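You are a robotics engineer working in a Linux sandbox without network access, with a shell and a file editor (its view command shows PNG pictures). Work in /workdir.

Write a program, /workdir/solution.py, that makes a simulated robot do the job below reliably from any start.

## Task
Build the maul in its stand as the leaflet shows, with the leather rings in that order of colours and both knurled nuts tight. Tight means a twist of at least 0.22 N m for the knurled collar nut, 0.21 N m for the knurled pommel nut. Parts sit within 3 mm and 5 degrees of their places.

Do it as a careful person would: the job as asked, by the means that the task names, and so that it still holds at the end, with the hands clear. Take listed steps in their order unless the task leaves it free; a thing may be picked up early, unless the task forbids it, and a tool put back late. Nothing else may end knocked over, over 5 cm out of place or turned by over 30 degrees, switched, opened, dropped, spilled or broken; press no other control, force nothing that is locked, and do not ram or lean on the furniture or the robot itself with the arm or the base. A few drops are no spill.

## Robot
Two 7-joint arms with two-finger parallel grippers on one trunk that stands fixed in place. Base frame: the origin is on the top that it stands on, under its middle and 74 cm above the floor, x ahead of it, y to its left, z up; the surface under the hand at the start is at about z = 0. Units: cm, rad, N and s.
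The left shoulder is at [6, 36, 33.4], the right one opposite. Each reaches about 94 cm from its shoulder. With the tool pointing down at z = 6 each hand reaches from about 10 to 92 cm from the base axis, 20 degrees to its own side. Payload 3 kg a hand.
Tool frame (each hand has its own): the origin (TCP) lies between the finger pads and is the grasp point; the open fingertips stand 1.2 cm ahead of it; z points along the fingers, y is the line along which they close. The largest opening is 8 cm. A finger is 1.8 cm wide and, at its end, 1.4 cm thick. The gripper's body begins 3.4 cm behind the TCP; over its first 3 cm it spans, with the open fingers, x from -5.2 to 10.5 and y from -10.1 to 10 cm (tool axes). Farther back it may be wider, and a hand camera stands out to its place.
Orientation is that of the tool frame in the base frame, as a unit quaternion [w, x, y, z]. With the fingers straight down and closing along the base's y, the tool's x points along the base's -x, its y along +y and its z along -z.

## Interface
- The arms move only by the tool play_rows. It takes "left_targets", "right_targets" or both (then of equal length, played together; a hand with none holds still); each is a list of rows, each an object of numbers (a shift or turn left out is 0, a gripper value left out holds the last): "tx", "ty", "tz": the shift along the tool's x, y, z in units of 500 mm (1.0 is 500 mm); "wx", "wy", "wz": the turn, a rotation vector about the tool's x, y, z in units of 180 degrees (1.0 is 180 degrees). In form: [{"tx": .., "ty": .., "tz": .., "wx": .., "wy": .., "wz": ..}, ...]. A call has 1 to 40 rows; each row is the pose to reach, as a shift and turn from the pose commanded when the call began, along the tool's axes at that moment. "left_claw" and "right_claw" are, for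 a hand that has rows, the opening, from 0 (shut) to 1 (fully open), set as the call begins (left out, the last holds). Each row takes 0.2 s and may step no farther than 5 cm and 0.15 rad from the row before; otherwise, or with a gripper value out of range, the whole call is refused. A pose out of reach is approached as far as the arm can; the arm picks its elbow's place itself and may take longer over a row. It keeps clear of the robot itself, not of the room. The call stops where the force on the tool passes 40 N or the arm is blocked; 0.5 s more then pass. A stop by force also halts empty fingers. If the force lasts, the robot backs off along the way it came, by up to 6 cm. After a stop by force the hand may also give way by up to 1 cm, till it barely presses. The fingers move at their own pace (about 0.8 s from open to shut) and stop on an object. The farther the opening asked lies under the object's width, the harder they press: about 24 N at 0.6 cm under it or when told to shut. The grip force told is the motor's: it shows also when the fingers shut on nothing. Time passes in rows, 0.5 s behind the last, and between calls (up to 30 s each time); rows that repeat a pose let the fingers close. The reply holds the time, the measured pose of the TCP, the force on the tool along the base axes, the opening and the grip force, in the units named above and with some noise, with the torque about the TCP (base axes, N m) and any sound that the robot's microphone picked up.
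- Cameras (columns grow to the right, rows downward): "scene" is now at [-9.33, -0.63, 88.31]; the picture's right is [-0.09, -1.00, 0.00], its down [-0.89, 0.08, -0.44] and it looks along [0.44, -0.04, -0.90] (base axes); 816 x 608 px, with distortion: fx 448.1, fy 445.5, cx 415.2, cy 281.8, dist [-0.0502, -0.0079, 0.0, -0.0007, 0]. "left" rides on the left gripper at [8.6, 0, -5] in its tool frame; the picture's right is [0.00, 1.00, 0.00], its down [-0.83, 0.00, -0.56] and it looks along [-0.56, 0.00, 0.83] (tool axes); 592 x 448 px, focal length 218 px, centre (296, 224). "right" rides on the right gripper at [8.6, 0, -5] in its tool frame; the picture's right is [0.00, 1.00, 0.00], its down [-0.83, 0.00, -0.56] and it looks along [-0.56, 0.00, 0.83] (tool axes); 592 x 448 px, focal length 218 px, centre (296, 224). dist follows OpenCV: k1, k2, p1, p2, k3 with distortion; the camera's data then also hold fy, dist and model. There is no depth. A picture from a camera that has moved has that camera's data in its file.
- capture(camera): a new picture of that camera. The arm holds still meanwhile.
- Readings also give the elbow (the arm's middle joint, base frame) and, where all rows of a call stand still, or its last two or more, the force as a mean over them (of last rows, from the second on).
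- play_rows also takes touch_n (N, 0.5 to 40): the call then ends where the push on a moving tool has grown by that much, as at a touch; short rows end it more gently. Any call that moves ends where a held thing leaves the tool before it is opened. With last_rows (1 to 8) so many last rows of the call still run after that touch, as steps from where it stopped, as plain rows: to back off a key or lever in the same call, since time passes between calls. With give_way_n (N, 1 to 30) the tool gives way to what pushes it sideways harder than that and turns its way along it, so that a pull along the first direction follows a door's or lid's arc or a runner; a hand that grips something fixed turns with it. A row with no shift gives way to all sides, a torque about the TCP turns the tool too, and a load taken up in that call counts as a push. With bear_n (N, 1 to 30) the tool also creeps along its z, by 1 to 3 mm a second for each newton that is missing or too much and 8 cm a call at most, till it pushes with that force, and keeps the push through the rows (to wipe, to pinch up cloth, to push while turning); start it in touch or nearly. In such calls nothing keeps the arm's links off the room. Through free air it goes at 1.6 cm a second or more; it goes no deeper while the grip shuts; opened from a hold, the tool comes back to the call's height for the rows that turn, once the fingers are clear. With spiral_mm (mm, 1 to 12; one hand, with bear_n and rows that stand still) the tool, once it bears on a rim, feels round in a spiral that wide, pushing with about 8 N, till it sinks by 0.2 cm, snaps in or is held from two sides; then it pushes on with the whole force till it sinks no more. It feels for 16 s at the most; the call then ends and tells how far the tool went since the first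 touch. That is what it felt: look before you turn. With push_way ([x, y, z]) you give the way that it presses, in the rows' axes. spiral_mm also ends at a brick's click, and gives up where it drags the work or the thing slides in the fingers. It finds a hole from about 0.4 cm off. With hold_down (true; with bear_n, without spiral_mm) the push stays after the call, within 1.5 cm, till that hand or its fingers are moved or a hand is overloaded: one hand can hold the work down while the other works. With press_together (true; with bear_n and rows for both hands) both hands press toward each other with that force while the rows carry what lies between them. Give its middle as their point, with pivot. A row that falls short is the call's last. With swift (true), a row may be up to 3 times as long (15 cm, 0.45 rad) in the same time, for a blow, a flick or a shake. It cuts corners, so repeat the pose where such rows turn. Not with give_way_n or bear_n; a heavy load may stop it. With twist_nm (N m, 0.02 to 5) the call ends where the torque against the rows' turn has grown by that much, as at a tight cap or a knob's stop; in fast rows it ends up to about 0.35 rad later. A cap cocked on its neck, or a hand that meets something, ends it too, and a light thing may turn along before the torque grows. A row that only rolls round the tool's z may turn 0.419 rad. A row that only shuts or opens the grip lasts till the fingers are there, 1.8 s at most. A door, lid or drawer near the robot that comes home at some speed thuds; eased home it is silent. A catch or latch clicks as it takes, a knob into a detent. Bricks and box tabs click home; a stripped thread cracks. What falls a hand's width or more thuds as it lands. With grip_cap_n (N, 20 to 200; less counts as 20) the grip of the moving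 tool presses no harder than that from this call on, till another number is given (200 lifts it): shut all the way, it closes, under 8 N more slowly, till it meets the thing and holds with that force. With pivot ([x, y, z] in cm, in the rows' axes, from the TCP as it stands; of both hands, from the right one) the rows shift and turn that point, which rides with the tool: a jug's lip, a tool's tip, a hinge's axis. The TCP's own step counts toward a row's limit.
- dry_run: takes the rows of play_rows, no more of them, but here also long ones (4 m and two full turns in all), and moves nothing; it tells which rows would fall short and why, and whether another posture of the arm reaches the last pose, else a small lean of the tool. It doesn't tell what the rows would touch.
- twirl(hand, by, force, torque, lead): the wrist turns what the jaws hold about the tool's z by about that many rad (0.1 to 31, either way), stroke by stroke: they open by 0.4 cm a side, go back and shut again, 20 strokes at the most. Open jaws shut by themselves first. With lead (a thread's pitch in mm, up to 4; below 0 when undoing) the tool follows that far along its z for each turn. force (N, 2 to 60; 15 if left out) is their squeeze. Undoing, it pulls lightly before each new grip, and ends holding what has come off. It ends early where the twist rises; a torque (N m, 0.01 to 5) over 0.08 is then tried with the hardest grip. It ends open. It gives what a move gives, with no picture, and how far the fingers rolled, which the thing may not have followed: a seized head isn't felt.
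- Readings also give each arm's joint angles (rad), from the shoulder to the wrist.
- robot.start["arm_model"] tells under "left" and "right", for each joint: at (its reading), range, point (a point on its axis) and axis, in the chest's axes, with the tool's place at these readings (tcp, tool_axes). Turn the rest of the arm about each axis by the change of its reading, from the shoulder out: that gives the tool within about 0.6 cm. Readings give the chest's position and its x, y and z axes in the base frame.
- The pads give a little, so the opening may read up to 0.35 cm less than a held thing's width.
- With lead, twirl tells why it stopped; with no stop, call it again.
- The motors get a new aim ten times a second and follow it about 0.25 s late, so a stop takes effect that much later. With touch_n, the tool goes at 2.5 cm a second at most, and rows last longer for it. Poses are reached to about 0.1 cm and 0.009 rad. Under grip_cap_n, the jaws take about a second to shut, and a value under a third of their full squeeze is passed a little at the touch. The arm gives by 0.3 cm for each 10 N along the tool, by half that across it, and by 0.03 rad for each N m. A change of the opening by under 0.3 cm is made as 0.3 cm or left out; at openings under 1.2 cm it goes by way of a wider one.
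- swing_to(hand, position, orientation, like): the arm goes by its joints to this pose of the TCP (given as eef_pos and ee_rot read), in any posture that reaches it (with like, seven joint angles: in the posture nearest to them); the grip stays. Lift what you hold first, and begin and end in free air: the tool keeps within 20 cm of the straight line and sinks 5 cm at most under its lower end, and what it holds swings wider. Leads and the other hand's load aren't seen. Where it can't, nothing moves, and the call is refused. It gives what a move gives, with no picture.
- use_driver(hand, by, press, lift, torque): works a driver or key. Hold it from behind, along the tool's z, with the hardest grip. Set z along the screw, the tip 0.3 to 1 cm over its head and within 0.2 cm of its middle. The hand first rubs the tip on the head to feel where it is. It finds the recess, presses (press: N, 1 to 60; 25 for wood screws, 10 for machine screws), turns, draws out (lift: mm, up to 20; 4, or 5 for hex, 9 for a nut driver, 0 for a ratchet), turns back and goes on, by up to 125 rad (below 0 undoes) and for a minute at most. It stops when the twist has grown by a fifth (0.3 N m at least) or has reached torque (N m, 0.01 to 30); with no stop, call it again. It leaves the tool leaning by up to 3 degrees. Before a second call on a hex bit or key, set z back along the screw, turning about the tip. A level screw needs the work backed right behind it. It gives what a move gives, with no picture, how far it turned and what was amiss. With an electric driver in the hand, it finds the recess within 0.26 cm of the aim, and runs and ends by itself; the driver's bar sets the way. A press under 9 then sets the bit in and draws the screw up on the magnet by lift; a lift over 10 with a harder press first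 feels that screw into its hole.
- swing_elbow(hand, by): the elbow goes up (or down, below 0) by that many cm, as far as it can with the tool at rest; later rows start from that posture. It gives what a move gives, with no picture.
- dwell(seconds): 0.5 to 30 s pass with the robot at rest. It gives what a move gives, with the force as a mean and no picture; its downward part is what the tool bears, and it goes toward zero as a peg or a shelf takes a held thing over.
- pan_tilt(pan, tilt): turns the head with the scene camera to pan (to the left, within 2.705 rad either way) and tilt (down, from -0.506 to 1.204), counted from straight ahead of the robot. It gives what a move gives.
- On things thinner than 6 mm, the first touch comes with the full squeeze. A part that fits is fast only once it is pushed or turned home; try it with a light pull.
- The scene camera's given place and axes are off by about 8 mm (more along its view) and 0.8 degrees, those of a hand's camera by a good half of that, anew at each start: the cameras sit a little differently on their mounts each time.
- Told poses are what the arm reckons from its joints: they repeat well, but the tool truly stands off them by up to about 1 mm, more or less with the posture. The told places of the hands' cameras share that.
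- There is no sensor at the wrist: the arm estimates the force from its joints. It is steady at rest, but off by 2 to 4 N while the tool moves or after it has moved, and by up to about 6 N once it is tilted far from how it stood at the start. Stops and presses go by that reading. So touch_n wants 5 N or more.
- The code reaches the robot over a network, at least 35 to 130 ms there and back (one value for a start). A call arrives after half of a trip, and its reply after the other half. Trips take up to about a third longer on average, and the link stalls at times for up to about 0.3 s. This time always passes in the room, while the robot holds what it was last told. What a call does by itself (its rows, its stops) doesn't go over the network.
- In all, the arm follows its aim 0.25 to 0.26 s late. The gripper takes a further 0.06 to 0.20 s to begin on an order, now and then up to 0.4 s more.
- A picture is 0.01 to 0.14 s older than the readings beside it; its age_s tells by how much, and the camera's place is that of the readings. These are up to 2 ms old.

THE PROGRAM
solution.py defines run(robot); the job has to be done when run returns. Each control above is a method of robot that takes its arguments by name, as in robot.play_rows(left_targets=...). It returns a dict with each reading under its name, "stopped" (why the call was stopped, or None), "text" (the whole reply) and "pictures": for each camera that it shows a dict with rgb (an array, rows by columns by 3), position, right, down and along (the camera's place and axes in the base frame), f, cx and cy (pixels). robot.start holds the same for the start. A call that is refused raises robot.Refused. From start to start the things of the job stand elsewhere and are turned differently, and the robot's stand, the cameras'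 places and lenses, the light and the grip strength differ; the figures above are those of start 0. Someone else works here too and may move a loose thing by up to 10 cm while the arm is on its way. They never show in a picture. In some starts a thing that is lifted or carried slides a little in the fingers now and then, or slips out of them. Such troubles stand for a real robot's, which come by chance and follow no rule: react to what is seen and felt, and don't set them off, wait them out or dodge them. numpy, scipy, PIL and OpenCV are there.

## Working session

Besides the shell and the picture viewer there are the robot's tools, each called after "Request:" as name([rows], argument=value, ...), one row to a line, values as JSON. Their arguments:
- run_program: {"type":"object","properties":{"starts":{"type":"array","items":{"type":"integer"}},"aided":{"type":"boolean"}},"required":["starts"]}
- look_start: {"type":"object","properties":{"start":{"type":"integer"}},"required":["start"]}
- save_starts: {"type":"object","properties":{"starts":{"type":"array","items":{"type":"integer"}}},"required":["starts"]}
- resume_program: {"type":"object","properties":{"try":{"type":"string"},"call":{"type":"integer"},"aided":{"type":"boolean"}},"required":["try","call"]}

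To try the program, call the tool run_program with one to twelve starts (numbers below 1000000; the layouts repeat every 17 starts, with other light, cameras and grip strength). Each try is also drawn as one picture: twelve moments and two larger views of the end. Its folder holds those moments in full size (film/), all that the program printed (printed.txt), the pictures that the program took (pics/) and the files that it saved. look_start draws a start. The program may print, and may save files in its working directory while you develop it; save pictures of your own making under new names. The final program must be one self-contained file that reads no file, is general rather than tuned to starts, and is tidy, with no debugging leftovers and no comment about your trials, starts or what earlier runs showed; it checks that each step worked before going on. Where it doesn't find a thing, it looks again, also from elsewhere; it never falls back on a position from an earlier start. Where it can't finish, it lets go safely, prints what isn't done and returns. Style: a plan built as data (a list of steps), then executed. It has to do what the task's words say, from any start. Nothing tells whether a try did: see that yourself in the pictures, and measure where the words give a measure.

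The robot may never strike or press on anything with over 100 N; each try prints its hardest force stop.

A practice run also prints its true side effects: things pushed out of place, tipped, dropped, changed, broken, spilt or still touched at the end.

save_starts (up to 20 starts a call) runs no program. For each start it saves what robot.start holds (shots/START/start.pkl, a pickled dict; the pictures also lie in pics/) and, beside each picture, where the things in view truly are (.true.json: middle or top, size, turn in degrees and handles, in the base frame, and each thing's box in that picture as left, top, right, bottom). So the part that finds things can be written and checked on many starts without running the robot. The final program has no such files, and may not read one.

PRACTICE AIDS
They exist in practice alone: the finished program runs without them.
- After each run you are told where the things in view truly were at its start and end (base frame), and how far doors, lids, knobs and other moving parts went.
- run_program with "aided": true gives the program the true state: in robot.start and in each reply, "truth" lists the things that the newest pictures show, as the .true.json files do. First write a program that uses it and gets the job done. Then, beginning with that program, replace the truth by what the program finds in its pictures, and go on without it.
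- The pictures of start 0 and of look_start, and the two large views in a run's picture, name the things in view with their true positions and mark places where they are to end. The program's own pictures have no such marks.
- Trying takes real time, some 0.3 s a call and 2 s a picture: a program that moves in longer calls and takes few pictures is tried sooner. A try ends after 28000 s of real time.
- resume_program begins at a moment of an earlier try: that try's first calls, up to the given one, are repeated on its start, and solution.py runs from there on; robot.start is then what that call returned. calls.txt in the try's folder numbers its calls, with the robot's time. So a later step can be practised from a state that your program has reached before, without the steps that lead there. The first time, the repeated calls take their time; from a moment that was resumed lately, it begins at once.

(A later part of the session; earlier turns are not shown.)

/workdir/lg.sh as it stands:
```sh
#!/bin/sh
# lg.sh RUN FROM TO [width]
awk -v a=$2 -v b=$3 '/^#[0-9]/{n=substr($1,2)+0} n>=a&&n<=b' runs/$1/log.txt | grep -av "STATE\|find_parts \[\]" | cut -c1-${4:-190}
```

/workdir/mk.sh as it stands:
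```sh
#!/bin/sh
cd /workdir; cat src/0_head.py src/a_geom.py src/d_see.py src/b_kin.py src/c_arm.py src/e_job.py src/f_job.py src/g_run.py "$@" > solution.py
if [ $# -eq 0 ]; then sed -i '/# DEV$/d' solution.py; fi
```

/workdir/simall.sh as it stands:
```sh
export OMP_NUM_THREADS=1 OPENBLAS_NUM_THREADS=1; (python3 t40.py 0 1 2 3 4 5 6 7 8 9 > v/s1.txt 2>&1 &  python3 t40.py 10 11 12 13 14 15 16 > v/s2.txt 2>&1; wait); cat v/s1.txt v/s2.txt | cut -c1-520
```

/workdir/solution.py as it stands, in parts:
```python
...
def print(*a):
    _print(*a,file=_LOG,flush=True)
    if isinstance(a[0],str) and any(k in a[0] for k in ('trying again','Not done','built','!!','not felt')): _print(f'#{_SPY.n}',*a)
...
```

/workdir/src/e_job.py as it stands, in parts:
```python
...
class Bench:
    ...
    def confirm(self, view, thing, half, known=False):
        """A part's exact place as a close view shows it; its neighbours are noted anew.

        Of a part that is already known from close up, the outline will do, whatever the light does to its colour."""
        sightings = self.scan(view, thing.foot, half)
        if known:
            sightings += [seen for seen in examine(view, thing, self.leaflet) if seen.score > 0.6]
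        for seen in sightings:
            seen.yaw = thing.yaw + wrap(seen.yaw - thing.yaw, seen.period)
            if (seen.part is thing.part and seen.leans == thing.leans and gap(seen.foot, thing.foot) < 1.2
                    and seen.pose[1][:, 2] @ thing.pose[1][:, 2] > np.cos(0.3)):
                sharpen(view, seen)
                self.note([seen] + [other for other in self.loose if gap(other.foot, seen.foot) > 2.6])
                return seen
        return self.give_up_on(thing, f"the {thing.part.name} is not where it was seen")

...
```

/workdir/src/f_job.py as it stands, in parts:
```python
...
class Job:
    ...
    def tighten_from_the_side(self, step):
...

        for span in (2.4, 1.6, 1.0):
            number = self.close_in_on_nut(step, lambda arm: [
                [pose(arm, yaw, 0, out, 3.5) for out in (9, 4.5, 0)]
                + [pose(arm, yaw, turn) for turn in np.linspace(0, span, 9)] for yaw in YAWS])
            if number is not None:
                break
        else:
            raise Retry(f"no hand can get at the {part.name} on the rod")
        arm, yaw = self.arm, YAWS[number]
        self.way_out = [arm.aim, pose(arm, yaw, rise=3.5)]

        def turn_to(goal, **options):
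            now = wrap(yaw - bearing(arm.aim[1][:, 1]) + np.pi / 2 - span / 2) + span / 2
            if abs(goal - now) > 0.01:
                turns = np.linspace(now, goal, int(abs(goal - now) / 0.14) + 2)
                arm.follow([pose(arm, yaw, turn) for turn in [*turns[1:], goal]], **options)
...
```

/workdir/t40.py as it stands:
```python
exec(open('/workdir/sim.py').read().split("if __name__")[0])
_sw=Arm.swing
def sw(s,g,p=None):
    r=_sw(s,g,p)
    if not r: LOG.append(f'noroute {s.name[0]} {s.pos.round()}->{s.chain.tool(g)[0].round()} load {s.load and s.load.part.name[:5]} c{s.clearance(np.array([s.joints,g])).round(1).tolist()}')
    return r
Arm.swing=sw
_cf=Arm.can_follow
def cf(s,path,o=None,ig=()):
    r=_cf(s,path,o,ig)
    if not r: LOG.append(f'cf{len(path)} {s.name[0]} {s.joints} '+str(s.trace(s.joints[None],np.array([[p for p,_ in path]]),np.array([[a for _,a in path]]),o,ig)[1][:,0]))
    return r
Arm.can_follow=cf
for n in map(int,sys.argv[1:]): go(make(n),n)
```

Request:
run_program(starts=[0,2,3,4,5,6,7,8,9,11,12,15], aided=true)

```text
start 0: the program ran to its end; ended at 1885 s after 745 calls; force stops 0; side effects: none; picture: runs/084_start0/film.png
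truly, at the start (base frame, cm): maul core middle [30.3, 16.9, 10.2], turned 70.0 degrees; wide brass washer middle [44.1, -8.5, 0.4], turned 63.0 degrees; nylon head middle [38.2, 22.6, 3.0], turned -61.0 degrees; black leather ring middle [14.9, -12.7, 0.5], turned 159.0 degrees; cream leather ring middle [24.5, 0.2, 0.5], turned 126.0 degrees; brown leather ring middle [26.0, 10.8, 0.5], turned 7.0 degrees; brown leather ring middle [19.3, -28.4, 0.5], turned 69.0 degrees; red leather ring middle [23.0, -15.9, 0.5], turned 45.0 degrees; brown leather ring middle [44.2, -22.1, 0.5], turned 121.0 degrees; brown leather ring middle [52.0, -22.7, 0.5], turned 121.0 degrees; cream leather ring middle [31.1, -23.6, 0.5], turned -59.0 degrees; black leather ring middle [42.9, -33.8, 0.5], turned -157.0 degrees; butt plate middle [17.6, 13.6, 0.4], turned 105.0 degrees; knurled collar nut middle [35.1, -7.6, 0.8], turned 37.0 degrees; knurled pommel nut middle [43.4, 10.4, 1.1], turned 75.0 degrees; maul leaflet middle [60.4, 4.5, 13.3], turned -90.0 degrees
truly, at the end (base frame, cm): maul core middle [36.0, 4.5, 11.4], turned 150.0 degrees; wide brass washer middle [43.0, -11.6, 0.4], turned 34.0 degrees; nylon head middle [43.0, 16.4, 3.0], turned 139.0 degrees; black leather ring middle [14.9, -12.7, 0.5], turned 159.0 degrees; cream leather ring middle [24.5, 0.2, 0.5], turned 126.0 degrees; brown leather ring middle [26.0, 10.8, 0.5], turned 7.0 degrees; brown leather ring middle [19.3, -28.4, 0.5], turned 69.0 degrees; red leather ring middle [23.0, -15.9, 0.5], turned 45.0 degrees; brown leather ring middle [44.2, -22.1, 0.5], turned 121.0 degrees; brown leather ring middle [52.0, -22.7, 0.5], turned 121.0 degrees; cream leather ring middle [38.5, -32.6,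 0.5], turned -23.0 degrees; black leather ring middle [42.9, -33.8, 0.5], turned -157.0 degrees; butt plate middle [27.0, -7.4, 0.4], turned -21.0 degrees; knurled collar nut middle [35.1, -7.6, 0.8], turned 37.0 degrees; knurled pommel nut middle [5.6, -3.8, 1.4], turned -60.0 degrees
calls 745

start 2: the program ran to its end; ended at 1115 s after 549 calls; force stops 0; side effects: maul head was dropped, not set down; maul collar was dropped, not set down; maul washer was dropped, not set down; picture: runs/084_start2/film.png
truly, at the start (base frame, cm): maul core middle [26.7, 39.9, 10.2], turned -15.0 degrees; wide brass washer middle [25.5, -0.1, 0.4], turned -118.0 degrees; nylon head middle [30.5, 21.6, 3.0], turned -114.0 degrees; black leather ring middle [40.4, 25.9, 0.5], turned 13.0 degrees; cream leather ring middle [29.1, -17.4, 0.5], turned -88.0 degrees; brown leather ring middle [12.0, -13.7, 0.5], turned 45.0 degrees; brown leather ring middle [17.6, -3.1, 0.5], turned -153.0 degrees; red leather ring middle [40.4, 0.4, 0.5], turned 32.0 degrees; brown leather ring middle [43.1, -15.3, 0.5], turned 157.0 degrees; brown leather ring middle [39.5, 13.1, 0.5], turned -128.0 degrees; cream leather ring middle [22.4, 7.1, 0.5], turned 166.0 degrees; black leather ring middle [29.1, -29.6, 0.5], turned 63.0 degrees; butt plate middle [34.1, 42.2, 0.4], turned -151.0 degrees; knurled collar nut middle [16.3, 23.3, 0.8], turned 23.0 degrees; knurled pommel nut middle [20.7, 16.3, 1.1], turned 161.0 degrees; maul leaflet middle [54.5, 11.6, 13.3], turned -89.0 degrees
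truly, at the end (base frame, cm): maul core middle [31.0, 9.5, 11.4], turned 90.0 degrees; wide brass washer middle [34.0, -10.4, 0.4], turned -149.0 degrees; nylon head middle [37.9, -2.5, 3.0], turned -82.0 degrees; black leather ring middle [40.4, 25.9, 0.5], turned 13.0 degrees; cream leather ring middle [29.6, -18.8, 0.5], turned -71.0 degrees; brown leather ring middle [12.1, -14.4, 0.5], turned 46.0 degrees; brown leather ring middle [2.5, 17.6, 0.5], turned 176.0 degrees; red leather ring middle [27.9, -14.8, 0.5], turned -48.0 degrees; brown leather ring middle [43.1, -15.3, 0.5], turned 157.0 degrees; brown leather ring middle [39.5, 13.1, 0.5], turned -128.0 degrees; cream leather ring middle [6.1, 16.5, 0.5], turned 19.0 degrees; black leather ring middle [29.1, -29.6, 0.5], turned 63.0 degrees; butt plate middle [34.1, 42.2, 0.4], turned -151.0 degrees; knurled collar nut middle [26.0, -2.5, 0.8], turned 24.0 degrees; knurled pommel nut middle [18.8, 17.3, 1.1], turned 167.0 degrees
calls 549

start 3: the program ran to its end; ended at 3097 s after 777 calls; force stops 0; side effects: none; picture: runs/084_start3/film.png
truly, at the start (base frame, cm): maul core middle [48.0, 28.2, 10.2], turned -66.0 degrees; wide brass washer middle [43.1, 8.9, 0.4], turned -110.0 degrees; nylon head middle [16.0, 22.0, 3.0], turned -4.0 degrees; black leather ring middle [43.3, -4.4, 0.5], turned 80.0 degrees; cream leather ring middle [27.8, -10.2, 0.5], turned -105.0 degrees; brown leather ring middle [43.2, -21.6, 0.5], turned 3.0 degrees; brown leather ring middle [31.1, -33.7, 0.5], turned 71.0 degrees; red leather ring middle [12.2, -8.8, 0.5], turned 14.0 degrees; brown leather ring middle [24.9, -3.8, 0.5], turned 69.0 degrees; brown leather ring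 middle [15.6, 4.4, 0.5], turned -171.0 degrees; cream leather ring middle [28.1, 5.1, 0.5], turned 71.0 degrees; black leather ring middle [42.3, 2.7, 0.5], turned 180.0 degrees; butt plate middle [19.2, 10.7, 0.4], turned -65.0 degrees; knurled collar nut middle [32.9, 16.0, 0.8], turned 140.0 degrees; knurled pommel nut middle [37.3, 22.5, 1.1], turned 149.0 degrees; maul leaflet middle [59.4, -2.8, 13.3], turned -93.0 degrees
truly, at the end (base frame, cm): maul core middle [36.0, 4.5, 11.4], turned 30.0 degrees; wide brass washer middle [43.1, 8.9, 0.4], turned -110.0 degrees; nylon head middle [43.7, 7.3, 3.8], turned -66.0 degrees; black leather ring middle [43.3, -4.4, 0.5], turned 80.0 degrees; cream leather ring middle [27.8, -10.2, 0.5], turned -105.0 degrees; brown leather ring middle [43.2, -21.6, 0.5], turned 3.0 degrees; brown leather ring middle [31.1, -33.7, 0.5], turned 71.0 degrees; red leather ring middle [43.6, 1.6, 0.5], turned -55.0 degrees; brown leather ring middle [24.0, -2.1, 0.5], turned 61.0 degrees; brown leather ring middle [15.6, 4.8, 0.5], turned -179.0 degrees; cream leather ring middle [28.1, 5.1, 0.5], turned 71.0 degrees; black leather ring middle [39.0, -11.5, 0.5], turned -135.0 degrees; butt plate middle [43.0, 20.5, 0.4], turned -174.0 degrees; knurled collar nut middle [32.9, 16.0, 0.8], turned 140.0 degrees; knurled pommel nut middle [2.2, -5.5, 1.4], turned 174.0 degrees
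#247 the core has slipped out of the fingers; trying again
calls 776

start 4: the program ran to its end; ended at 1247 s after 585 calls; force stops 0; side effects: maul washer was dropped, not set down; maul collar was dropped, not set down; maul head was dropped, not set down; picture: runs/084_start4/film.png
truly, at the start (base frame, cm): maul core middle [37.3, 19.5, 10.2], turned -43.0 degrees; wide brass washer middle [27.7, -14.3, 0.4], turned -155.0 degrees; nylon head middle [24.0, 28.9, 3.0], turned -92.0 degrees; black leather ring middle [42.9, 0.9, 0.5], turned 95.0 degrees; cream leather ring middle [17.6, -16.7, 0.5], turned -14.0 degrees; brown leather ring middle [36.1, -10.3, 0.5], turned -82.0 degrees; brown leather ring middle [37.0, -3.5, 0.5], turned 8.0 degrees; red leather ring middle [24.6, 0.2, 0.5], turned -109.0 degrees; brown leather ring middle [34.6, -20.5, 0.5], turned 169.0 degrees; brown leather ring middle [36.3, -33.2, 0.5], turned -179.0 degrees; cream leather ring middle [45.0, -9.0, 0.5], turned 25.0 degrees; black leather ring middle [40.3, -27.8, 0.5], turned 176.0 degrees; butt plate middle [45.5, 29.2, 0.4], turned 20.0 degrees; knurled collar nut middle [23.3, 13.5, 0.8], turned -74.0 degrees; knurled pommel nut middle [39.4, 30.4, 1.1], turned -118.0 degrees; maul leaflet middle [59.0, -5.0, 13.3], turned -89.0 degrees
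truly, at the end (base frame, cm): 
calls 585

start 5: the program ran to its end; ended at 1744 s after 697 calls; force stops 0; side effects: none; picture: runs/084_start5/film.png
truly, at the start (base frame, cm): maul core middle [32.1, 26.7, 10.2], turned -22.0 degrees; wide brass washer middle [41.1, 31.3, 0.4], turned 178.0 degrees; nylon head middle [36.9, 16.3, 3.0], turned -54.0 degrees; black leather ring middle [25.7, -32.3, 0.5], turned -27.0 degrees; cream leather ring middle [23.1, 0.3, 0.5], turned -66.0 degrees; brown leather ring middle [28.5, -23.4, 0.5], turned -74.0 degrees; brown leather ring middle [39.7, -19.5, 0.5], turned 178.0 degrees; red leather ring middle [47.4, -31.0, 0.5], turned 44.0 degrees; brown leather ring middle [15.2, -8.0, 0.5], turned 152.0 degrees; brown leather ring middle [29.2, 17.6, 0.5], turned -50.0 degrees; cream leather ring middle [38.7, -12.4, 0.5], turned -123.0 degrees; black leather ring middle [45.4, -1.0, 0.5], turned -141.0 degrees; butt plate middle [26.6, -10.2, 0.4], turned -128.0 degrees; knurled collar nut middle [38.9, 23.9, 0.8], turned 103.0 degrees; knurled pommel nut middle [43.0, 6.3, 1.1], turned -91.0 degrees; maul leaflet middle [61.2, 1.0, 13.3], turned -88.0 degrees
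truly, at the end (base frame, cm): 
calls 697

start 6: the program ran to its end; ended at 1160 s after 525 calls; force stops 1, the hardest at 40 N; side effects: none; picture: runs/084_start6/film.png
truly, at the start (base frame, cm): maul core middle [23.0, 22.8, 10.2], turned -40.0 degrees; wide brass washer middle [45.6, 26.1, 0.4], turned 154.0 degrees; nylon head middle [32.8, 20.1, 3.0], turned 11.0 degrees; black leather ring middle [35.2, -18.9, 0.5], turned 141.0 degrees; cream leather ring middle [57.5, -22.1, 0.5], turned -121.0 degrees; brown leather ring middle [46.4, 3.8, 0.5], turned -151.0 degrees; brown leather ring middle [26.3, 7.0, 0.5], turned 178.0 degrees; red leather ring middle [40.1, 14.4, 0.5], turned -32.0 degrees; brown leather ring middle [18.0, 8.1, 0.5], turned -177.0 degrees; brown leather ring middle [27.6, -5.9, 0.5], turned 92.0 degrees; cream leather ring middle [27.7, 1.0, 0.5], turned 81.0 degrees; black leather ring middle [40.3, -9.7, 0.5], turned -67.0 degrees; butt plate middle [46.7, 13.9, 0.4], turned -46.0 degrees; knurled collar nut middle [24.9, -15.6, 0.8], turned -125.0 degrees; knurled pommel nut middle [22.0, 15.5, 1.1], turned 79.0 degrees; maul leaflet middle [61.5, 5.7, 13.3], turned -91.0 degrees
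truly, at the end (base frame, cm): 
calls 525

start 7: the program ran to its end; ended at 3495 s after 837 calls; force stops 0; side effects: none; picture: runs/084_start7/film.png
truly, at the start (base frame, cm): maul core middle [38.1, 32.3, 10.2], turned -179.0 degrees; wide brass washer middle [43.7, 3.0, 0.4], turned -160.0 degrees; nylon head middle [31.9, 23.4, 3.0], turned 40.0 degrees; black leather ring middle [23.6, 13.4, 0.5], turned 14.0 degrees; cream leather ring middle [19.2, 21.5, 0.5], turned 10.0 degrees; brown leather ring middle [56.8, -28.5, 0.5], turned -153.0 degrees; brown leather ring middle [35.0, -6.7, 0.5], turned -113.0 degrees; red leather ring middle [26.5, 5.8, 0.5], turned -19.0 degrees; brown leather ring middle [26.4, -4.4, 0.5], turned -171.0 degrees; brown leather ring middle [43.2, -8.6, 0.5], turned -16.0 degrees; cream leather ring middle [23.1, -18.8, 0.5], turned -20.0 degrees; black leather ring middle [36.8, -21.7, 0.5], turned -62.0 degrees; butt plate middle [43.9, 39.0, 0.4], turned -118.0 degrees; knurled collar nut middle [43.7, 25.5, 0.8], turned -91.0 degrees; knurled pommel nut middle [46.9, 32.4, 1.1], turned -121.0 degrees; maul leaflet middle [59.5, 7.0, 13.3], turned -91.0 degrees
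truly, at the end (base frame, cm): maul core middle [36.0, 4.5, 11.4], turned 90.0 degrees; wide brass washer middle [42.9, 16.5, 0.4], turned -143.0 degrees; nylon head middle [27.8, -39.0, 2.6], turned 53.0 degrees; black leather ring middle [23.6, 13.4, 0.5], turned 14.0 degrees; cream leather ring middle [19.2, 21.5, 0.5], turned 10.0 degrees; brown leather ring middle [56.8, -28.5, 0.5], turned -153.0 degrees; brown leather ring middle [35.0, -6.7, 0.5], turned -113.0 degrees; red leather ring middle [44.0, 16.6, 1.3], turned -1.0 degrees; brown leather ring middle [26.4, -4.4, 0.5], turned -171.0 degrees; brown leather ring middle [42.4, -8.5, 0.5], turned -23.0 degrees; cream leather ring middle [23.1, -18.8, 0.5], turned -20.0 degrees; black leather ring middle [33.0, -23.8, 0.5], turned -80.0 degrees; butt plate middle [51.0, 14.9, 1.4], turned 23.0 degrees; knurled collar nut middle [43.7, 25.5, 0.8], turned -91.0 degrees; knurled pommel nut middle [46.9, 32.4, 1.1], turned -121.0 degrees
calls 835

start 8: the program ran to its end; ended at 3537 s after 1224 calls; force stops 0; side effects: none; picture: runs/084_start8/film.png
truly, at the start (base frame, cm): maul core middle [45.2, 13.8, 10.2], turned 28.0 degrees; wide brass washer middle [19.1, 2.8, 0.4], turned 34.0 degrees; nylon head middle [35.4, 44.3, 3.0], turned 147.0 degrees; black leather ring middle [43.5, 3.7, 0.5], turned -161.0 degrees; cream leather ring middle [27.0, 11.3, 0.5], turned -168.0 degrees; brown leather ring middle [32.6, -15.4, 0.5], turned -40.0 degrees; brown leather ring middle [30.2, 4.5, 0.5], turned 15.0 degrees; red leather ring middle [30.8, -27.0, 0.5], turned 11.0 degrees; brown leather ring middle [28.8, -8.6, 0.5], turned 136.0 degrees; brown leather ring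 middle [53.9, -25.1, 0.5], turned 58.0 degrees; cream leather ring middle [41.7, -16.4, 0.5], turned -81.0 degrees; black leather ring middle [40.5, -6.9, 0.5], turned -122.0 degrees; butt plate middle [19.6, 23.4, 0.4], turned 148.0 degrees; knurled collar nut middle [42.9, 21.7, 0.8], turned 12.0 degrees; knurled pommel nut middle [16.0, 12.2, 1.1], turned -154.0 degrees; maul leaflet middle [60.4, 9.7, 13.3], turned -89.0 degrees
truly, at the end (base frame, cm): maul core middle [35.9, 9.5, 11.4], turned 150.0 degrees; wide brass washer middle [23.0, 1.6, 0.4], turned 108.0 degrees; nylon head middle [35.0, -2.5, 3.0], turned -15.0 degrees; black leather ring middle [42.4, 0.4, 0.5], turned -174.0 degrees; cream leather ring middle [22.7, 22.1, 0.5], turned 169.0 degrees; brown leather ring middle [32.6, -15.4, 0.5], turned -40.0 degrees; brown leather ring middle [30.2, 4.4, 0.5], turned 15.0 degrees; red leather ring middle [-5.0, 10.7, 0.5], turned 21.0 degrees; brown leather ring middle [28.8, -8.6, 0.5], turned 136.0 degrees; brown leather ring middle [53.9, -25.1, 0.5], turned 58.0 degrees; cream leather ring middle [41.7, -16.4, 0.5], turned -81.0 degrees; black leather ring middle [40.7, -7.2, 0.5], turned -121.0 degrees; butt plate middle [19.4, 23.5, 0.4], turned 150.0 degrees; knurled collar nut middle [51.2, -1.2, 1.7], turned 109.0 degrees; knurled pommel nut middle [16.0, 12.2, 1.1], turned -154.0 degrees
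#355 the core has slipped out of the fingers; trying again
calls 1224

start 9: the program ran to its end; ended at 6334 s after 1328 calls; force stops 0; side effects: maul head on the floor; picture: runs/084_start9/film.png
truly, at the start (base frame, cm): maul core middle [34.9, 22.8, 10.2], turned 114.0 degrees; wide brass washer middle [17.6, 24.8, 0.4], turned -93.0 degrees; nylon head middle [22.4, 38.4, 3.0], turned -94.0 degrees; black leather ring middle [30.2, 15.8, 0.5], turned 97.0 degrees; cream leather ring middle [13.5, -13.6, 0.5], turned 42.0 degrees; brown leather ring middle [20.3, -15.7, 0.5], turned -29.0 degrees; brown leather ring middle [26.3, -23.4, 0.5], turned 67.0 degrees; red leather ring middle [14.2, 8.8, 0.5], turned 50.0 degrees; brown leather ring middle [-1.1, -16.6, 0.5], turned 7.0 degrees; brown leather ring middle [36.0, -12.6, 0.5], turned 82.0 degrees; cream leather ring middle [17.2, 0.8, 0.5], turned 111.0 degrees; black leather ring middle [28.6, -6.8, 0.5], turned -80.0 degrees; butt plate middle [39.5, 32.4, 0.4], turned 141.0 degrees; knurled collar nut middle [26.3, 25.2, 0.8], turned -86.0 degrees; knurled pommel nut middle [24.3, 20.0, 1.1], turned 78.0 degrees; maul leaflet middle [50.4, 4.5, 13.3], turned -90.0 degrees
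truly, at the end (base frame, cm): maul core middle [10.7, -10.2, 1.1], turned 102.0 degrees; wide brass washer middle [42.0, 18.6, 2.1], turned -81.0 degrees; black leather ring middle [30.2, 15.8, 0.5], turned 97.0 degrees; cream leather ring middle [13.5, -13.6, 0.5], turned 42.0 degrees; brown leather ring middle [20.1, -15.9, 0.5], turned -28.0 degrees; brown leather ring middle [31.7, -25.4, 0.5], turned 106.0 degrees; red leather ring middle [12.9, 8.5, 0.5], turned 67.0 degrees; brown leather ring middle [-1.1, -16.6, 0.5], turned 7.0 degrees; brown leather ring middle [36.0, -12.6, 0.5], turned 82.0 degrees; cream leather ring middle [17.2, 0.8, 0.5], turned 111.0 degrees; black leather ring middle [29.2, -7.2, 0.5], turned -81.0 degrees; butt plate middle [39.5, 32.4, 0.4], turned 141.0 degrees; knurled collar nut middle [29.0, -15.5, 0.8], turned 0.0 degrees; knurled pommel nut middle [24.3, 20.0, 1.1], turned 78.0 degrees
calls 1326

start 11: the program ran to its end; ended at 1620 s after 669 calls; force stops 0; side effects: maul head was dropped, not set down; maul washer was dropped, not set down; picture: runs/084_start11/film.png
truly, at the start (base frame, cm): maul core middle [30.7, 21.3, 10.2], turned -36.0 degrees; wide brass washer middle [44.7, 37.9, 0.4], turned 90.0 degrees; nylon head middle [45.1, 24.7, 3.0], turned 16.0 degrees; black leather ring middle [27.4, -8.9, 0.5], turned -93.0 degrees; cream leather ring middle [17.7, 27.6, 0.5], turned -14.0 degrees; brown leather ring middle [36.8, -15.9, 0.5], turned 160.0 degrees; brown leather ring middle [13.2, -5.0, 0.5], turned -31.0 degrees; red leather ring middle [24.6, 9.8, 0.5], turned 42.0 degrees; brown leather ring middle [36.7, 18.9, 0.5], turned -90.0 degrees; brown leather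 ring middle [15.6, -19.8, 0.5], turned 10.0 degrees; cream leather ring middle [33.1, -3.1, 0.5], turned -14.0 degrees; black leather ring middle [43.7, -7.9, 0.5], turned -6.0 degrees; butt plate middle [38.0, 36.9, 0.4], turned -33.0 degrees; knurled collar nut middle [44.3, 13.6, 0.8], turned 31.0 degrees; knurled pommel nut middle [21.2, -4.0, 1.1], turned -138.0 degrees; maul leaflet middle [60.5, 16.2, 13.3], turned -90.0 degrees
truly, at the end (base frame, cm): 
calls 666

start 12: the program ran to its end; ended at 2551 s after 782 calls; force stops 0; side effects: maul head on the floor; picture: runs/084_start12/film.png
truly, at the start (base frame, cm): maul core middle [34.5, 27.0, 10.2], turned -167.0 degrees; wide brass washer middle [27.3, 11.7, 0.4], turned -77.0 degrees; nylon head middle [39.2, 45.7, 3.0], turned -146.0 degrees; black leather ring middle [22.3, 24.4, 0.5], turned -170.0 degrees; cream leather ring middle [17.6, 7.7, 0.5], turned -69.0 degrees; brown leather ring middle [44.8, 13.7, 0.5], turned -34.0 degrees; brown leather ring middle [42.1, -22.7, 0.5], turned 68.0 degrees; red leather ring middle [35.6, -18.3, 0.5], turned 147.0 degrees; brown leather ring middle [44.0, 25.5, 0.5], turned -79.0 degrees; brown leather ring middle [34.8, 3.3, 0.5], turned -111.0 degrees; cream leather ring middle [22.9, -10.9, 0.5], turned 32.0 degrees; black leather ring middle [38.6, -6.4, 0.5], turned 171.0 degrees; butt plate middle [28.5, 4.0, 0.4], turned 137.0 degrees; knurled collar nut middle [28.3, 19.1, 0.8], turned 168.0 degrees; maul leaflet middle [58.8, 18.1, 13.3], turned -90.0 degrees; blank spacer middle [35.0, -33.5, 1.1], turned -90.0 degrees
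truly, at the end (base frame, cm): maul core middle [36.0, 14.5, 11.4], turned 90.0 degrees; wide brass washer middle [19.0, -1.5, 0.4], turned -142.0 degrees; black leather ring middle [22.3, 24.4, 0.5], turned -170.0 degrees; cream leather ring middle [17.4, 7.8, 0.5], turned -70.0 degrees; brown leather ring middle [43.1, 2.4, 0.5], turned -64.0 degrees; brown leather ring middle [42.1, -22.7, 0.5], turned 68.0 degrees; red leather ring middle [35.6, -18.3, 0.5], turned 147.0 degrees; brown leather ring middle [39.1, 37.6, 0.5], turned -145.0 degrees; brown leather ring middle [35.0, 3.1, 0.5], turned -111.0 degrees; cream leather ring middle [22.9, -10.9, 0.5], turned 32.0 degrees; black leather ring middle [38.7, -4.0, 0.5], turned 163.0 degrees; butt plate middle [27.1, 2.6, 0.4], turned -41.0 degrees; knurled collar nut middle [31.0, -5.5, 0.8], turned -113.0 degrees; knurled pommel nut middle [22.5, 42.2, 1.1], turned 120.0 degrees
calls 782

start 15: the program ran to its end; ended at 1816 s after 807 calls; force stops 0; side effects: maul washer was dropped, not set down; maul head was dropped, not set down; picture: runs/084_start15/film.png
truly, at the start (base frame, cm): maul core middle [51.3, 42.7, 10.2], turned 137.0 degrees; wide brass washer middle [33.6, 29.6, 0.4], turned 159.0 degrees; nylon head middle [41.0, 39.5, 3.0], turned -56.0 degrees; black leather ring middle [48.2, -28.4, 0.5], turned -9.0 degrees; cream leather ring middle [28.1, 13.2, 0.5], turned 6.0 degrees; brown leather ring middle [39.3, -1.1, 0.5], turned -1.0 degrees; brown leather ring middle [17.8, 5.7, 0.5], turned -98.0 degrees; red leather ring middle [31.1, -9.4, 0.5], turned -123.0 degrees; brown leather ring middle [45.3, 9.1, 0.5], turned -109.0 degrees; brown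 leather ring middle [42.0, -8.4, 0.5], turned -74.0 degrees; cream leather ring middle [39.2, -16.2, 0.5], turned 3.0 degrees; black leather ring middle [32.9, -18.4, 0.5], turned 121.0 degrees; butt plate middle [33.4, 19.4, 0.4], turned 163.0 degrees; knurled collar nut middle [21.5, 22.0, 0.8], turned -149.0 degrees; knurled pommel nut middle [23.9, 38.6, 1.1], turned -78.0 degrees; maul leaflet middle [60.7, 10.4, 13.3], turned -89.0 degrees
truly, at the end (base frame, cm): 
calls 807
```

```bash
cd /workdir; cp -r src src_084; grep -a TRIAL runs/084_start*/log.txt | awk '{k=$3; r=($0~/ FAIL /)?"FAIL":($0~/ OK 0 /)?"ok0":"okN"; c[k" "r]++} END{for(x in c) print x,c[x]}' | sort | tr '\n' ';'; echo; grep -a TRIAL runs/084_start*/log.txt | grep -av " OK [01] " | sed 's/runs.084_start//; s/.log.txt:TRIAL//; s/is not where it was seen/NW/g; s/no hand can get at/NH/g; s/the //g' | cut -c1-200; grep -a -n "40 N\|leant\|blocked" runs/084_start*/log.txt | cut -c1-200 | head -5
```

```text
brass FAIL 1;brass ok0 8;brass okN 1;butt FAIL 2;butt ok0 5;colla FAIL 2;colla ok0 4;core FAIL 1;core ok0 19;core okN 3;nylon FAIL 4;nylon ok0 22;nylon okN 3;pomme FAIL 3;red FAIL 4;red ok0 5;
0 499 pomme leaf true ([5.6, -3.8, 1.4], 90) rel [-30.3, -8.3, 1.4] leaf -45.5 FAIL 7 ['NH pommel nut', 'no pommel nut is to be seen']
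11 448 butt  leaf true unseen rel  leaf  FAIL 7 ['NH butt plate', 'fingers met something on their way to th']
12 305 nylon leaf true ([26.6, 75.1, -71.0], 0) rel [-9.5, 60.6, -71.0] leaf -23.1 FAIL 7 ['NH nylon head', 'no nylon head is to be seen']
15 407 pomme leaf true unseen rel  leaf  FAIL 7 ['fingers missed pommel nut', 'pommel nut cannot be taken from straight', 'pommel nut NW']
15 690 red l part true unseen rel  leaf  FAIL 7 ['NH red leather ring', 'no red leather ring is to be seen']
3 296 nylon stand true ([43.7, 7.2, 3.8], 0) rel [7.8, 2.7, 3.8] leaf -6.2 FAIL 7 ['no nylon head is to be seen', 'nylon head NW']
3 435 pomme leaf true ([2.2, -5.5, 1.4], 88) rel [-33.7, -10.0, 1.4] leaf -47.7 FAIL 7 ['NH pommel nut', 'no pommel nut is to be seen', 'pommel nut NW']
3 633 red l part true ([43.6, 1.6, 0.5], 0) rel [7.7, -2.9, 0.5] leaf -6.3 FAIL 7 ['NH red leather ring', 'no red leather ring is to be seen']
5 475 colla part true unseen rel  leaf  FAIL 7 ['no collar nut is to be seen', 'collar nut has slipped out of finger', 'collar nut NW']
7 89 core any true ([51.9, 5.7, 8.6], 42) rel [16.0, 1.3, 8.6] leaf 1.6 OK 3 ['no core is to be seen', 'core has slipped out of fingers', 'fingers met something on their way to th']
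7 324 nylon leaf true ([27.8, -39.0, 2.6], 90) rel [-8.1, -43.4, 2.6] leaf -22.5 FAIL 7 ['NH nylon head', 'no nylon head is to be seen', 'fingers met something on their way to th']
7 523 butt  leaf true ([51.0, 14.9, 1.4], 134) rel [15.1, 10.5, 1.4] leaf 0.7 FAIL 7 ['NH butt plate', 'butt plate NW']
7 668 red l part true ([44.0, 16.6, 1.3], 0) rel [8.1, 12.2, 1.3] leaf -6.3 FAIL 7 ['no red leather ring is to be seen', 'red leather ring is not where it was see']
8 185 core leaf true ([53.2, -7.4, 8.3], 46) rel [17.1, -16.9, 8.3] leaf 1.9 OK 5 ['no core is to be seen', 'core NW']
8 412 nylon part true ([3.1, -7.0, 2.5], 90) rel [-33.0, -16.5, 2.5] leaf -48.2 OK 2 ['nylon head NW', 'right arm was stopped on its way: stoppe']
8 516 nylon stand true ([42.4, 1.7, 2.6], 90) rel [6.3, -7.8, 2.6] leaf -8.9 OK 3 ['fingers missed nylon head', 'nylon head has slipped out of finger', 'nylon head NW']
8 713 colla leaf true ([51.2, -1.2, 1.7], 116) rel [15.1, -10.7, 1.7] leaf -0.1 FAIL 7 ['no collar nut is to be seen', 'collar nut NW']
8 993 red l stand true ([-5.0, 10.7, 0.5], 0) rel [-41.1, 1.2, 0.5] leaf -56.3 FAIL 7 ['NH red leather ring', 'no red leather ring is to be seen']
9 89 core any true ([12.5, 20.0, 7.8], 50) rel [-13.5, 15.5, 7.8] leaf -28.7 FAIL 7 ['core cannot be taken from straight above']
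9 575 nylon leaf true ([-13.6, 62.1, -71.4], 90) rel [-39.6, 57.6, -71.4] leaf -54.8 FAIL 7 ['no nylon head is to be seen']
9 942 brass leaf true ([42.0, 18.6, 2.1], 57) rel [16.0, 14.1, 2.1] leaf 0.8 FAIL 7 ['no brass washer is to be seen', 'NH brass washer']
runs/084_start6/log.txt:100:#290 685.3 play_ r [29.68, 24.55, 5.36] F [-0.4, -0.9, -0.6] w 6.61 stopped in row 2 (right hand): the force on the tool passed its limit at 40 N (the readings are from aft
```

```bash
cd /workdir; grep -a "stopped on its way" runs/084_start8/log.txt | head -1 | cut -c1-200; grep -a "swing.*stopped" runs/084_start8/log.txt | head -2 | cut -c1-260;  ./lg.sh 084_start9 90 260 170 | grep -a "sharpen\|retry\|find_held" | head -16
```

```text
#464 retry: the right arm was stopped on its way: stopped (right hand): the held thing left the tool; 
#464 1476.3 swing r [31.32, 26.57, 14.88] F [-1.7, -0.9, 1.7] w 0.0 heard: thud stopped (right hand): the held thing left the tool; the commanded pose is now the measured one
#104 sharpen core [17.1  14.86  0.  ] 148.8 0.65 fall 1.64 TRUE [8.8, 19.8, 1.1] yaw 57.0 tilt 94 z [-2.2, 4.3]
#112 find_held core foot [17.53 14.61  1.76] intool [ 3.33 -0.    0.  ] lean [-57.3   0. ] yaw -31.2 TRUE [8.8, 19.9, 1.1] yaw 57.0 tilt 94 z [-2.2, 4.3]
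#114 find_held core foot [17.12 14.83  9.78] intool [ 3.33 -0.    0.  ] lean [-57.3   0. ] yaw -32.9 TRUE [8.4, 20.1, 9.1] yaw 57.0 tilt 94 z [5.8, 12.3]
#117 find_held core foot [20.98 -7.4  21.84] intool [ 3.33 -0.    0.  ] lean [-57.3   0. ] yaw -106.5 TRUE [20.9, 2.9, 21.8] yaw 0.0 tilt 90 z [19.2, 24.4]
#123 sharpen core [21.05 -6.83  0.  ] 90.5 0.79 fall 1.64 TRUE [21.0, 2.9, 1.1] yaw -2.0 tilt 94 z [-2.2, 4.3]
#135 find_held core foot [21.05 -7.33  1.76] intool [-2.87  0.   -0.87] lean [54.8 -0. ] yaw -89.6 TRUE [21.0, 2.9, 1.1] yaw -2.0 tilt 94 z [-2.2, 4.3]
#137 find_held core foot [21.15 -9.14  9.59] intool [-2.87  0.   -0.87] lean [54.8 -0. ] yaw -89.6 TRUE [21.1, 1.1, 8.9] yaw -2.0 tilt 94 z [5.7, 12.2]
#141 find_held core foot [21.03 -7.45 22.06] intool [-2.87  0.   -0.87] lean [54.8 -0. ] yaw -56.4 TRUE [11.1, -10.1, 22.1] yaw 105.0 tilt 90 z [19.5, 24.7]
#147 sharpen core [20.4  -7.61  0.  ] -164.4 0.62 fall 1.64 TRUE [11.0, -10.1, 1.1] yaw 103.0 tilt 94 z [-2.2, 4.3]
#153 find_held core foot [20.89 -7.49  1.76] intool [3.21 0.   0.07] lean [-57.3  -0. ] yaw 15.6 TRUE [11.0, -10.2, 1.1] yaw 103.0 tilt 94 z [-2.2, 4.3]
#154 retry: the core cannot be taken from straight above
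#155 find_held core foot [20.36 -7.58  9.7 ] intool [3.21 0.   0.07] lean [-57.3  -0. ] yaw 15.4 TRUE [10.5, -10.3, 9.0] yaw 103.0 tilt 94 z [5.8, 12.2]
#158 find_held core foot [21.01 -7.46 21.93] intool [3.21 0.   0.07] lean [-57.3  -0. ] yaw 83.0 TRUE [11.1, -10.1, 21.9] yaw 105.0 tilt 90 z [19.4, 24.5]
#164 sharpen core [20.49 -7.62  0.  ] -164.7 0.69 fall 1.64 TRUE [11.1, -10.2, 1.1] yaw 103.0 tilt 94 z [-2.2, 4.3]
#170 find_held core foot [20.97 -7.47  1.76] intool [ 3.22 -0.    0.07] lean [-57.3   0. ] yaw 15.1 TRUE [11.1, -10.1, 1.1] yaw 103.0 tilt 94 z [-2.2, 4.3]
#172 find_held core foot [20.45 -7.66  9.72] intool [ 3.22 -0.    0.07] lean [-57.3   0. ] yaw 15.1 TRUE [10.6, -10.3, 9.0] yaw 103.0 tilt 94 z [5.8, 12.3]
```

```bash
cd /workdir && Q=1 timeout 570 sh simall.sh | cut -c1-150
```

```text
0 | rl | 41s
1 | rl | 37s
2 | rl | 56s
3 | rl | 45s
4 | rl | 48s | cf3 l [-0.26 -0.46  1.15  2.93  0.83  0.58  0.62] [0.54 5.33 0.01 0.04]
5 | rl | 45s
6 | rl | 45s
7 | rl | 40s
8 | rl | 45s
9 | rl | 67s | noroute l [-18.  89.  42.]->[ -1. -17.  15.] load None c[[26.0, 2.6], [43.0, 5.1]] | noroute l [-18.  89.  42.]->[ -1. -17.   9.] load 
10 | rl | 55s
11 | rl | 61s
12 | rl | 46s
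13 | rl | 47s
14 | rl | 73s
15 | rl | 53s
16 | l | 65s
```

```bash
cd /workdir && sh mk.sh && grep -n "DEV\|truth\|debug" solution.py | head; awk 'length>120' solution.py | head; wc -l solution.py; python3 -c "import ast;ast.parse(open('solution.py').read());print('ok')"; cp solution.py solution_085.py; grep -n "open(\|imwrite\|\.save(" solution.py | head
```

```text
1858 solution.py
ok
```

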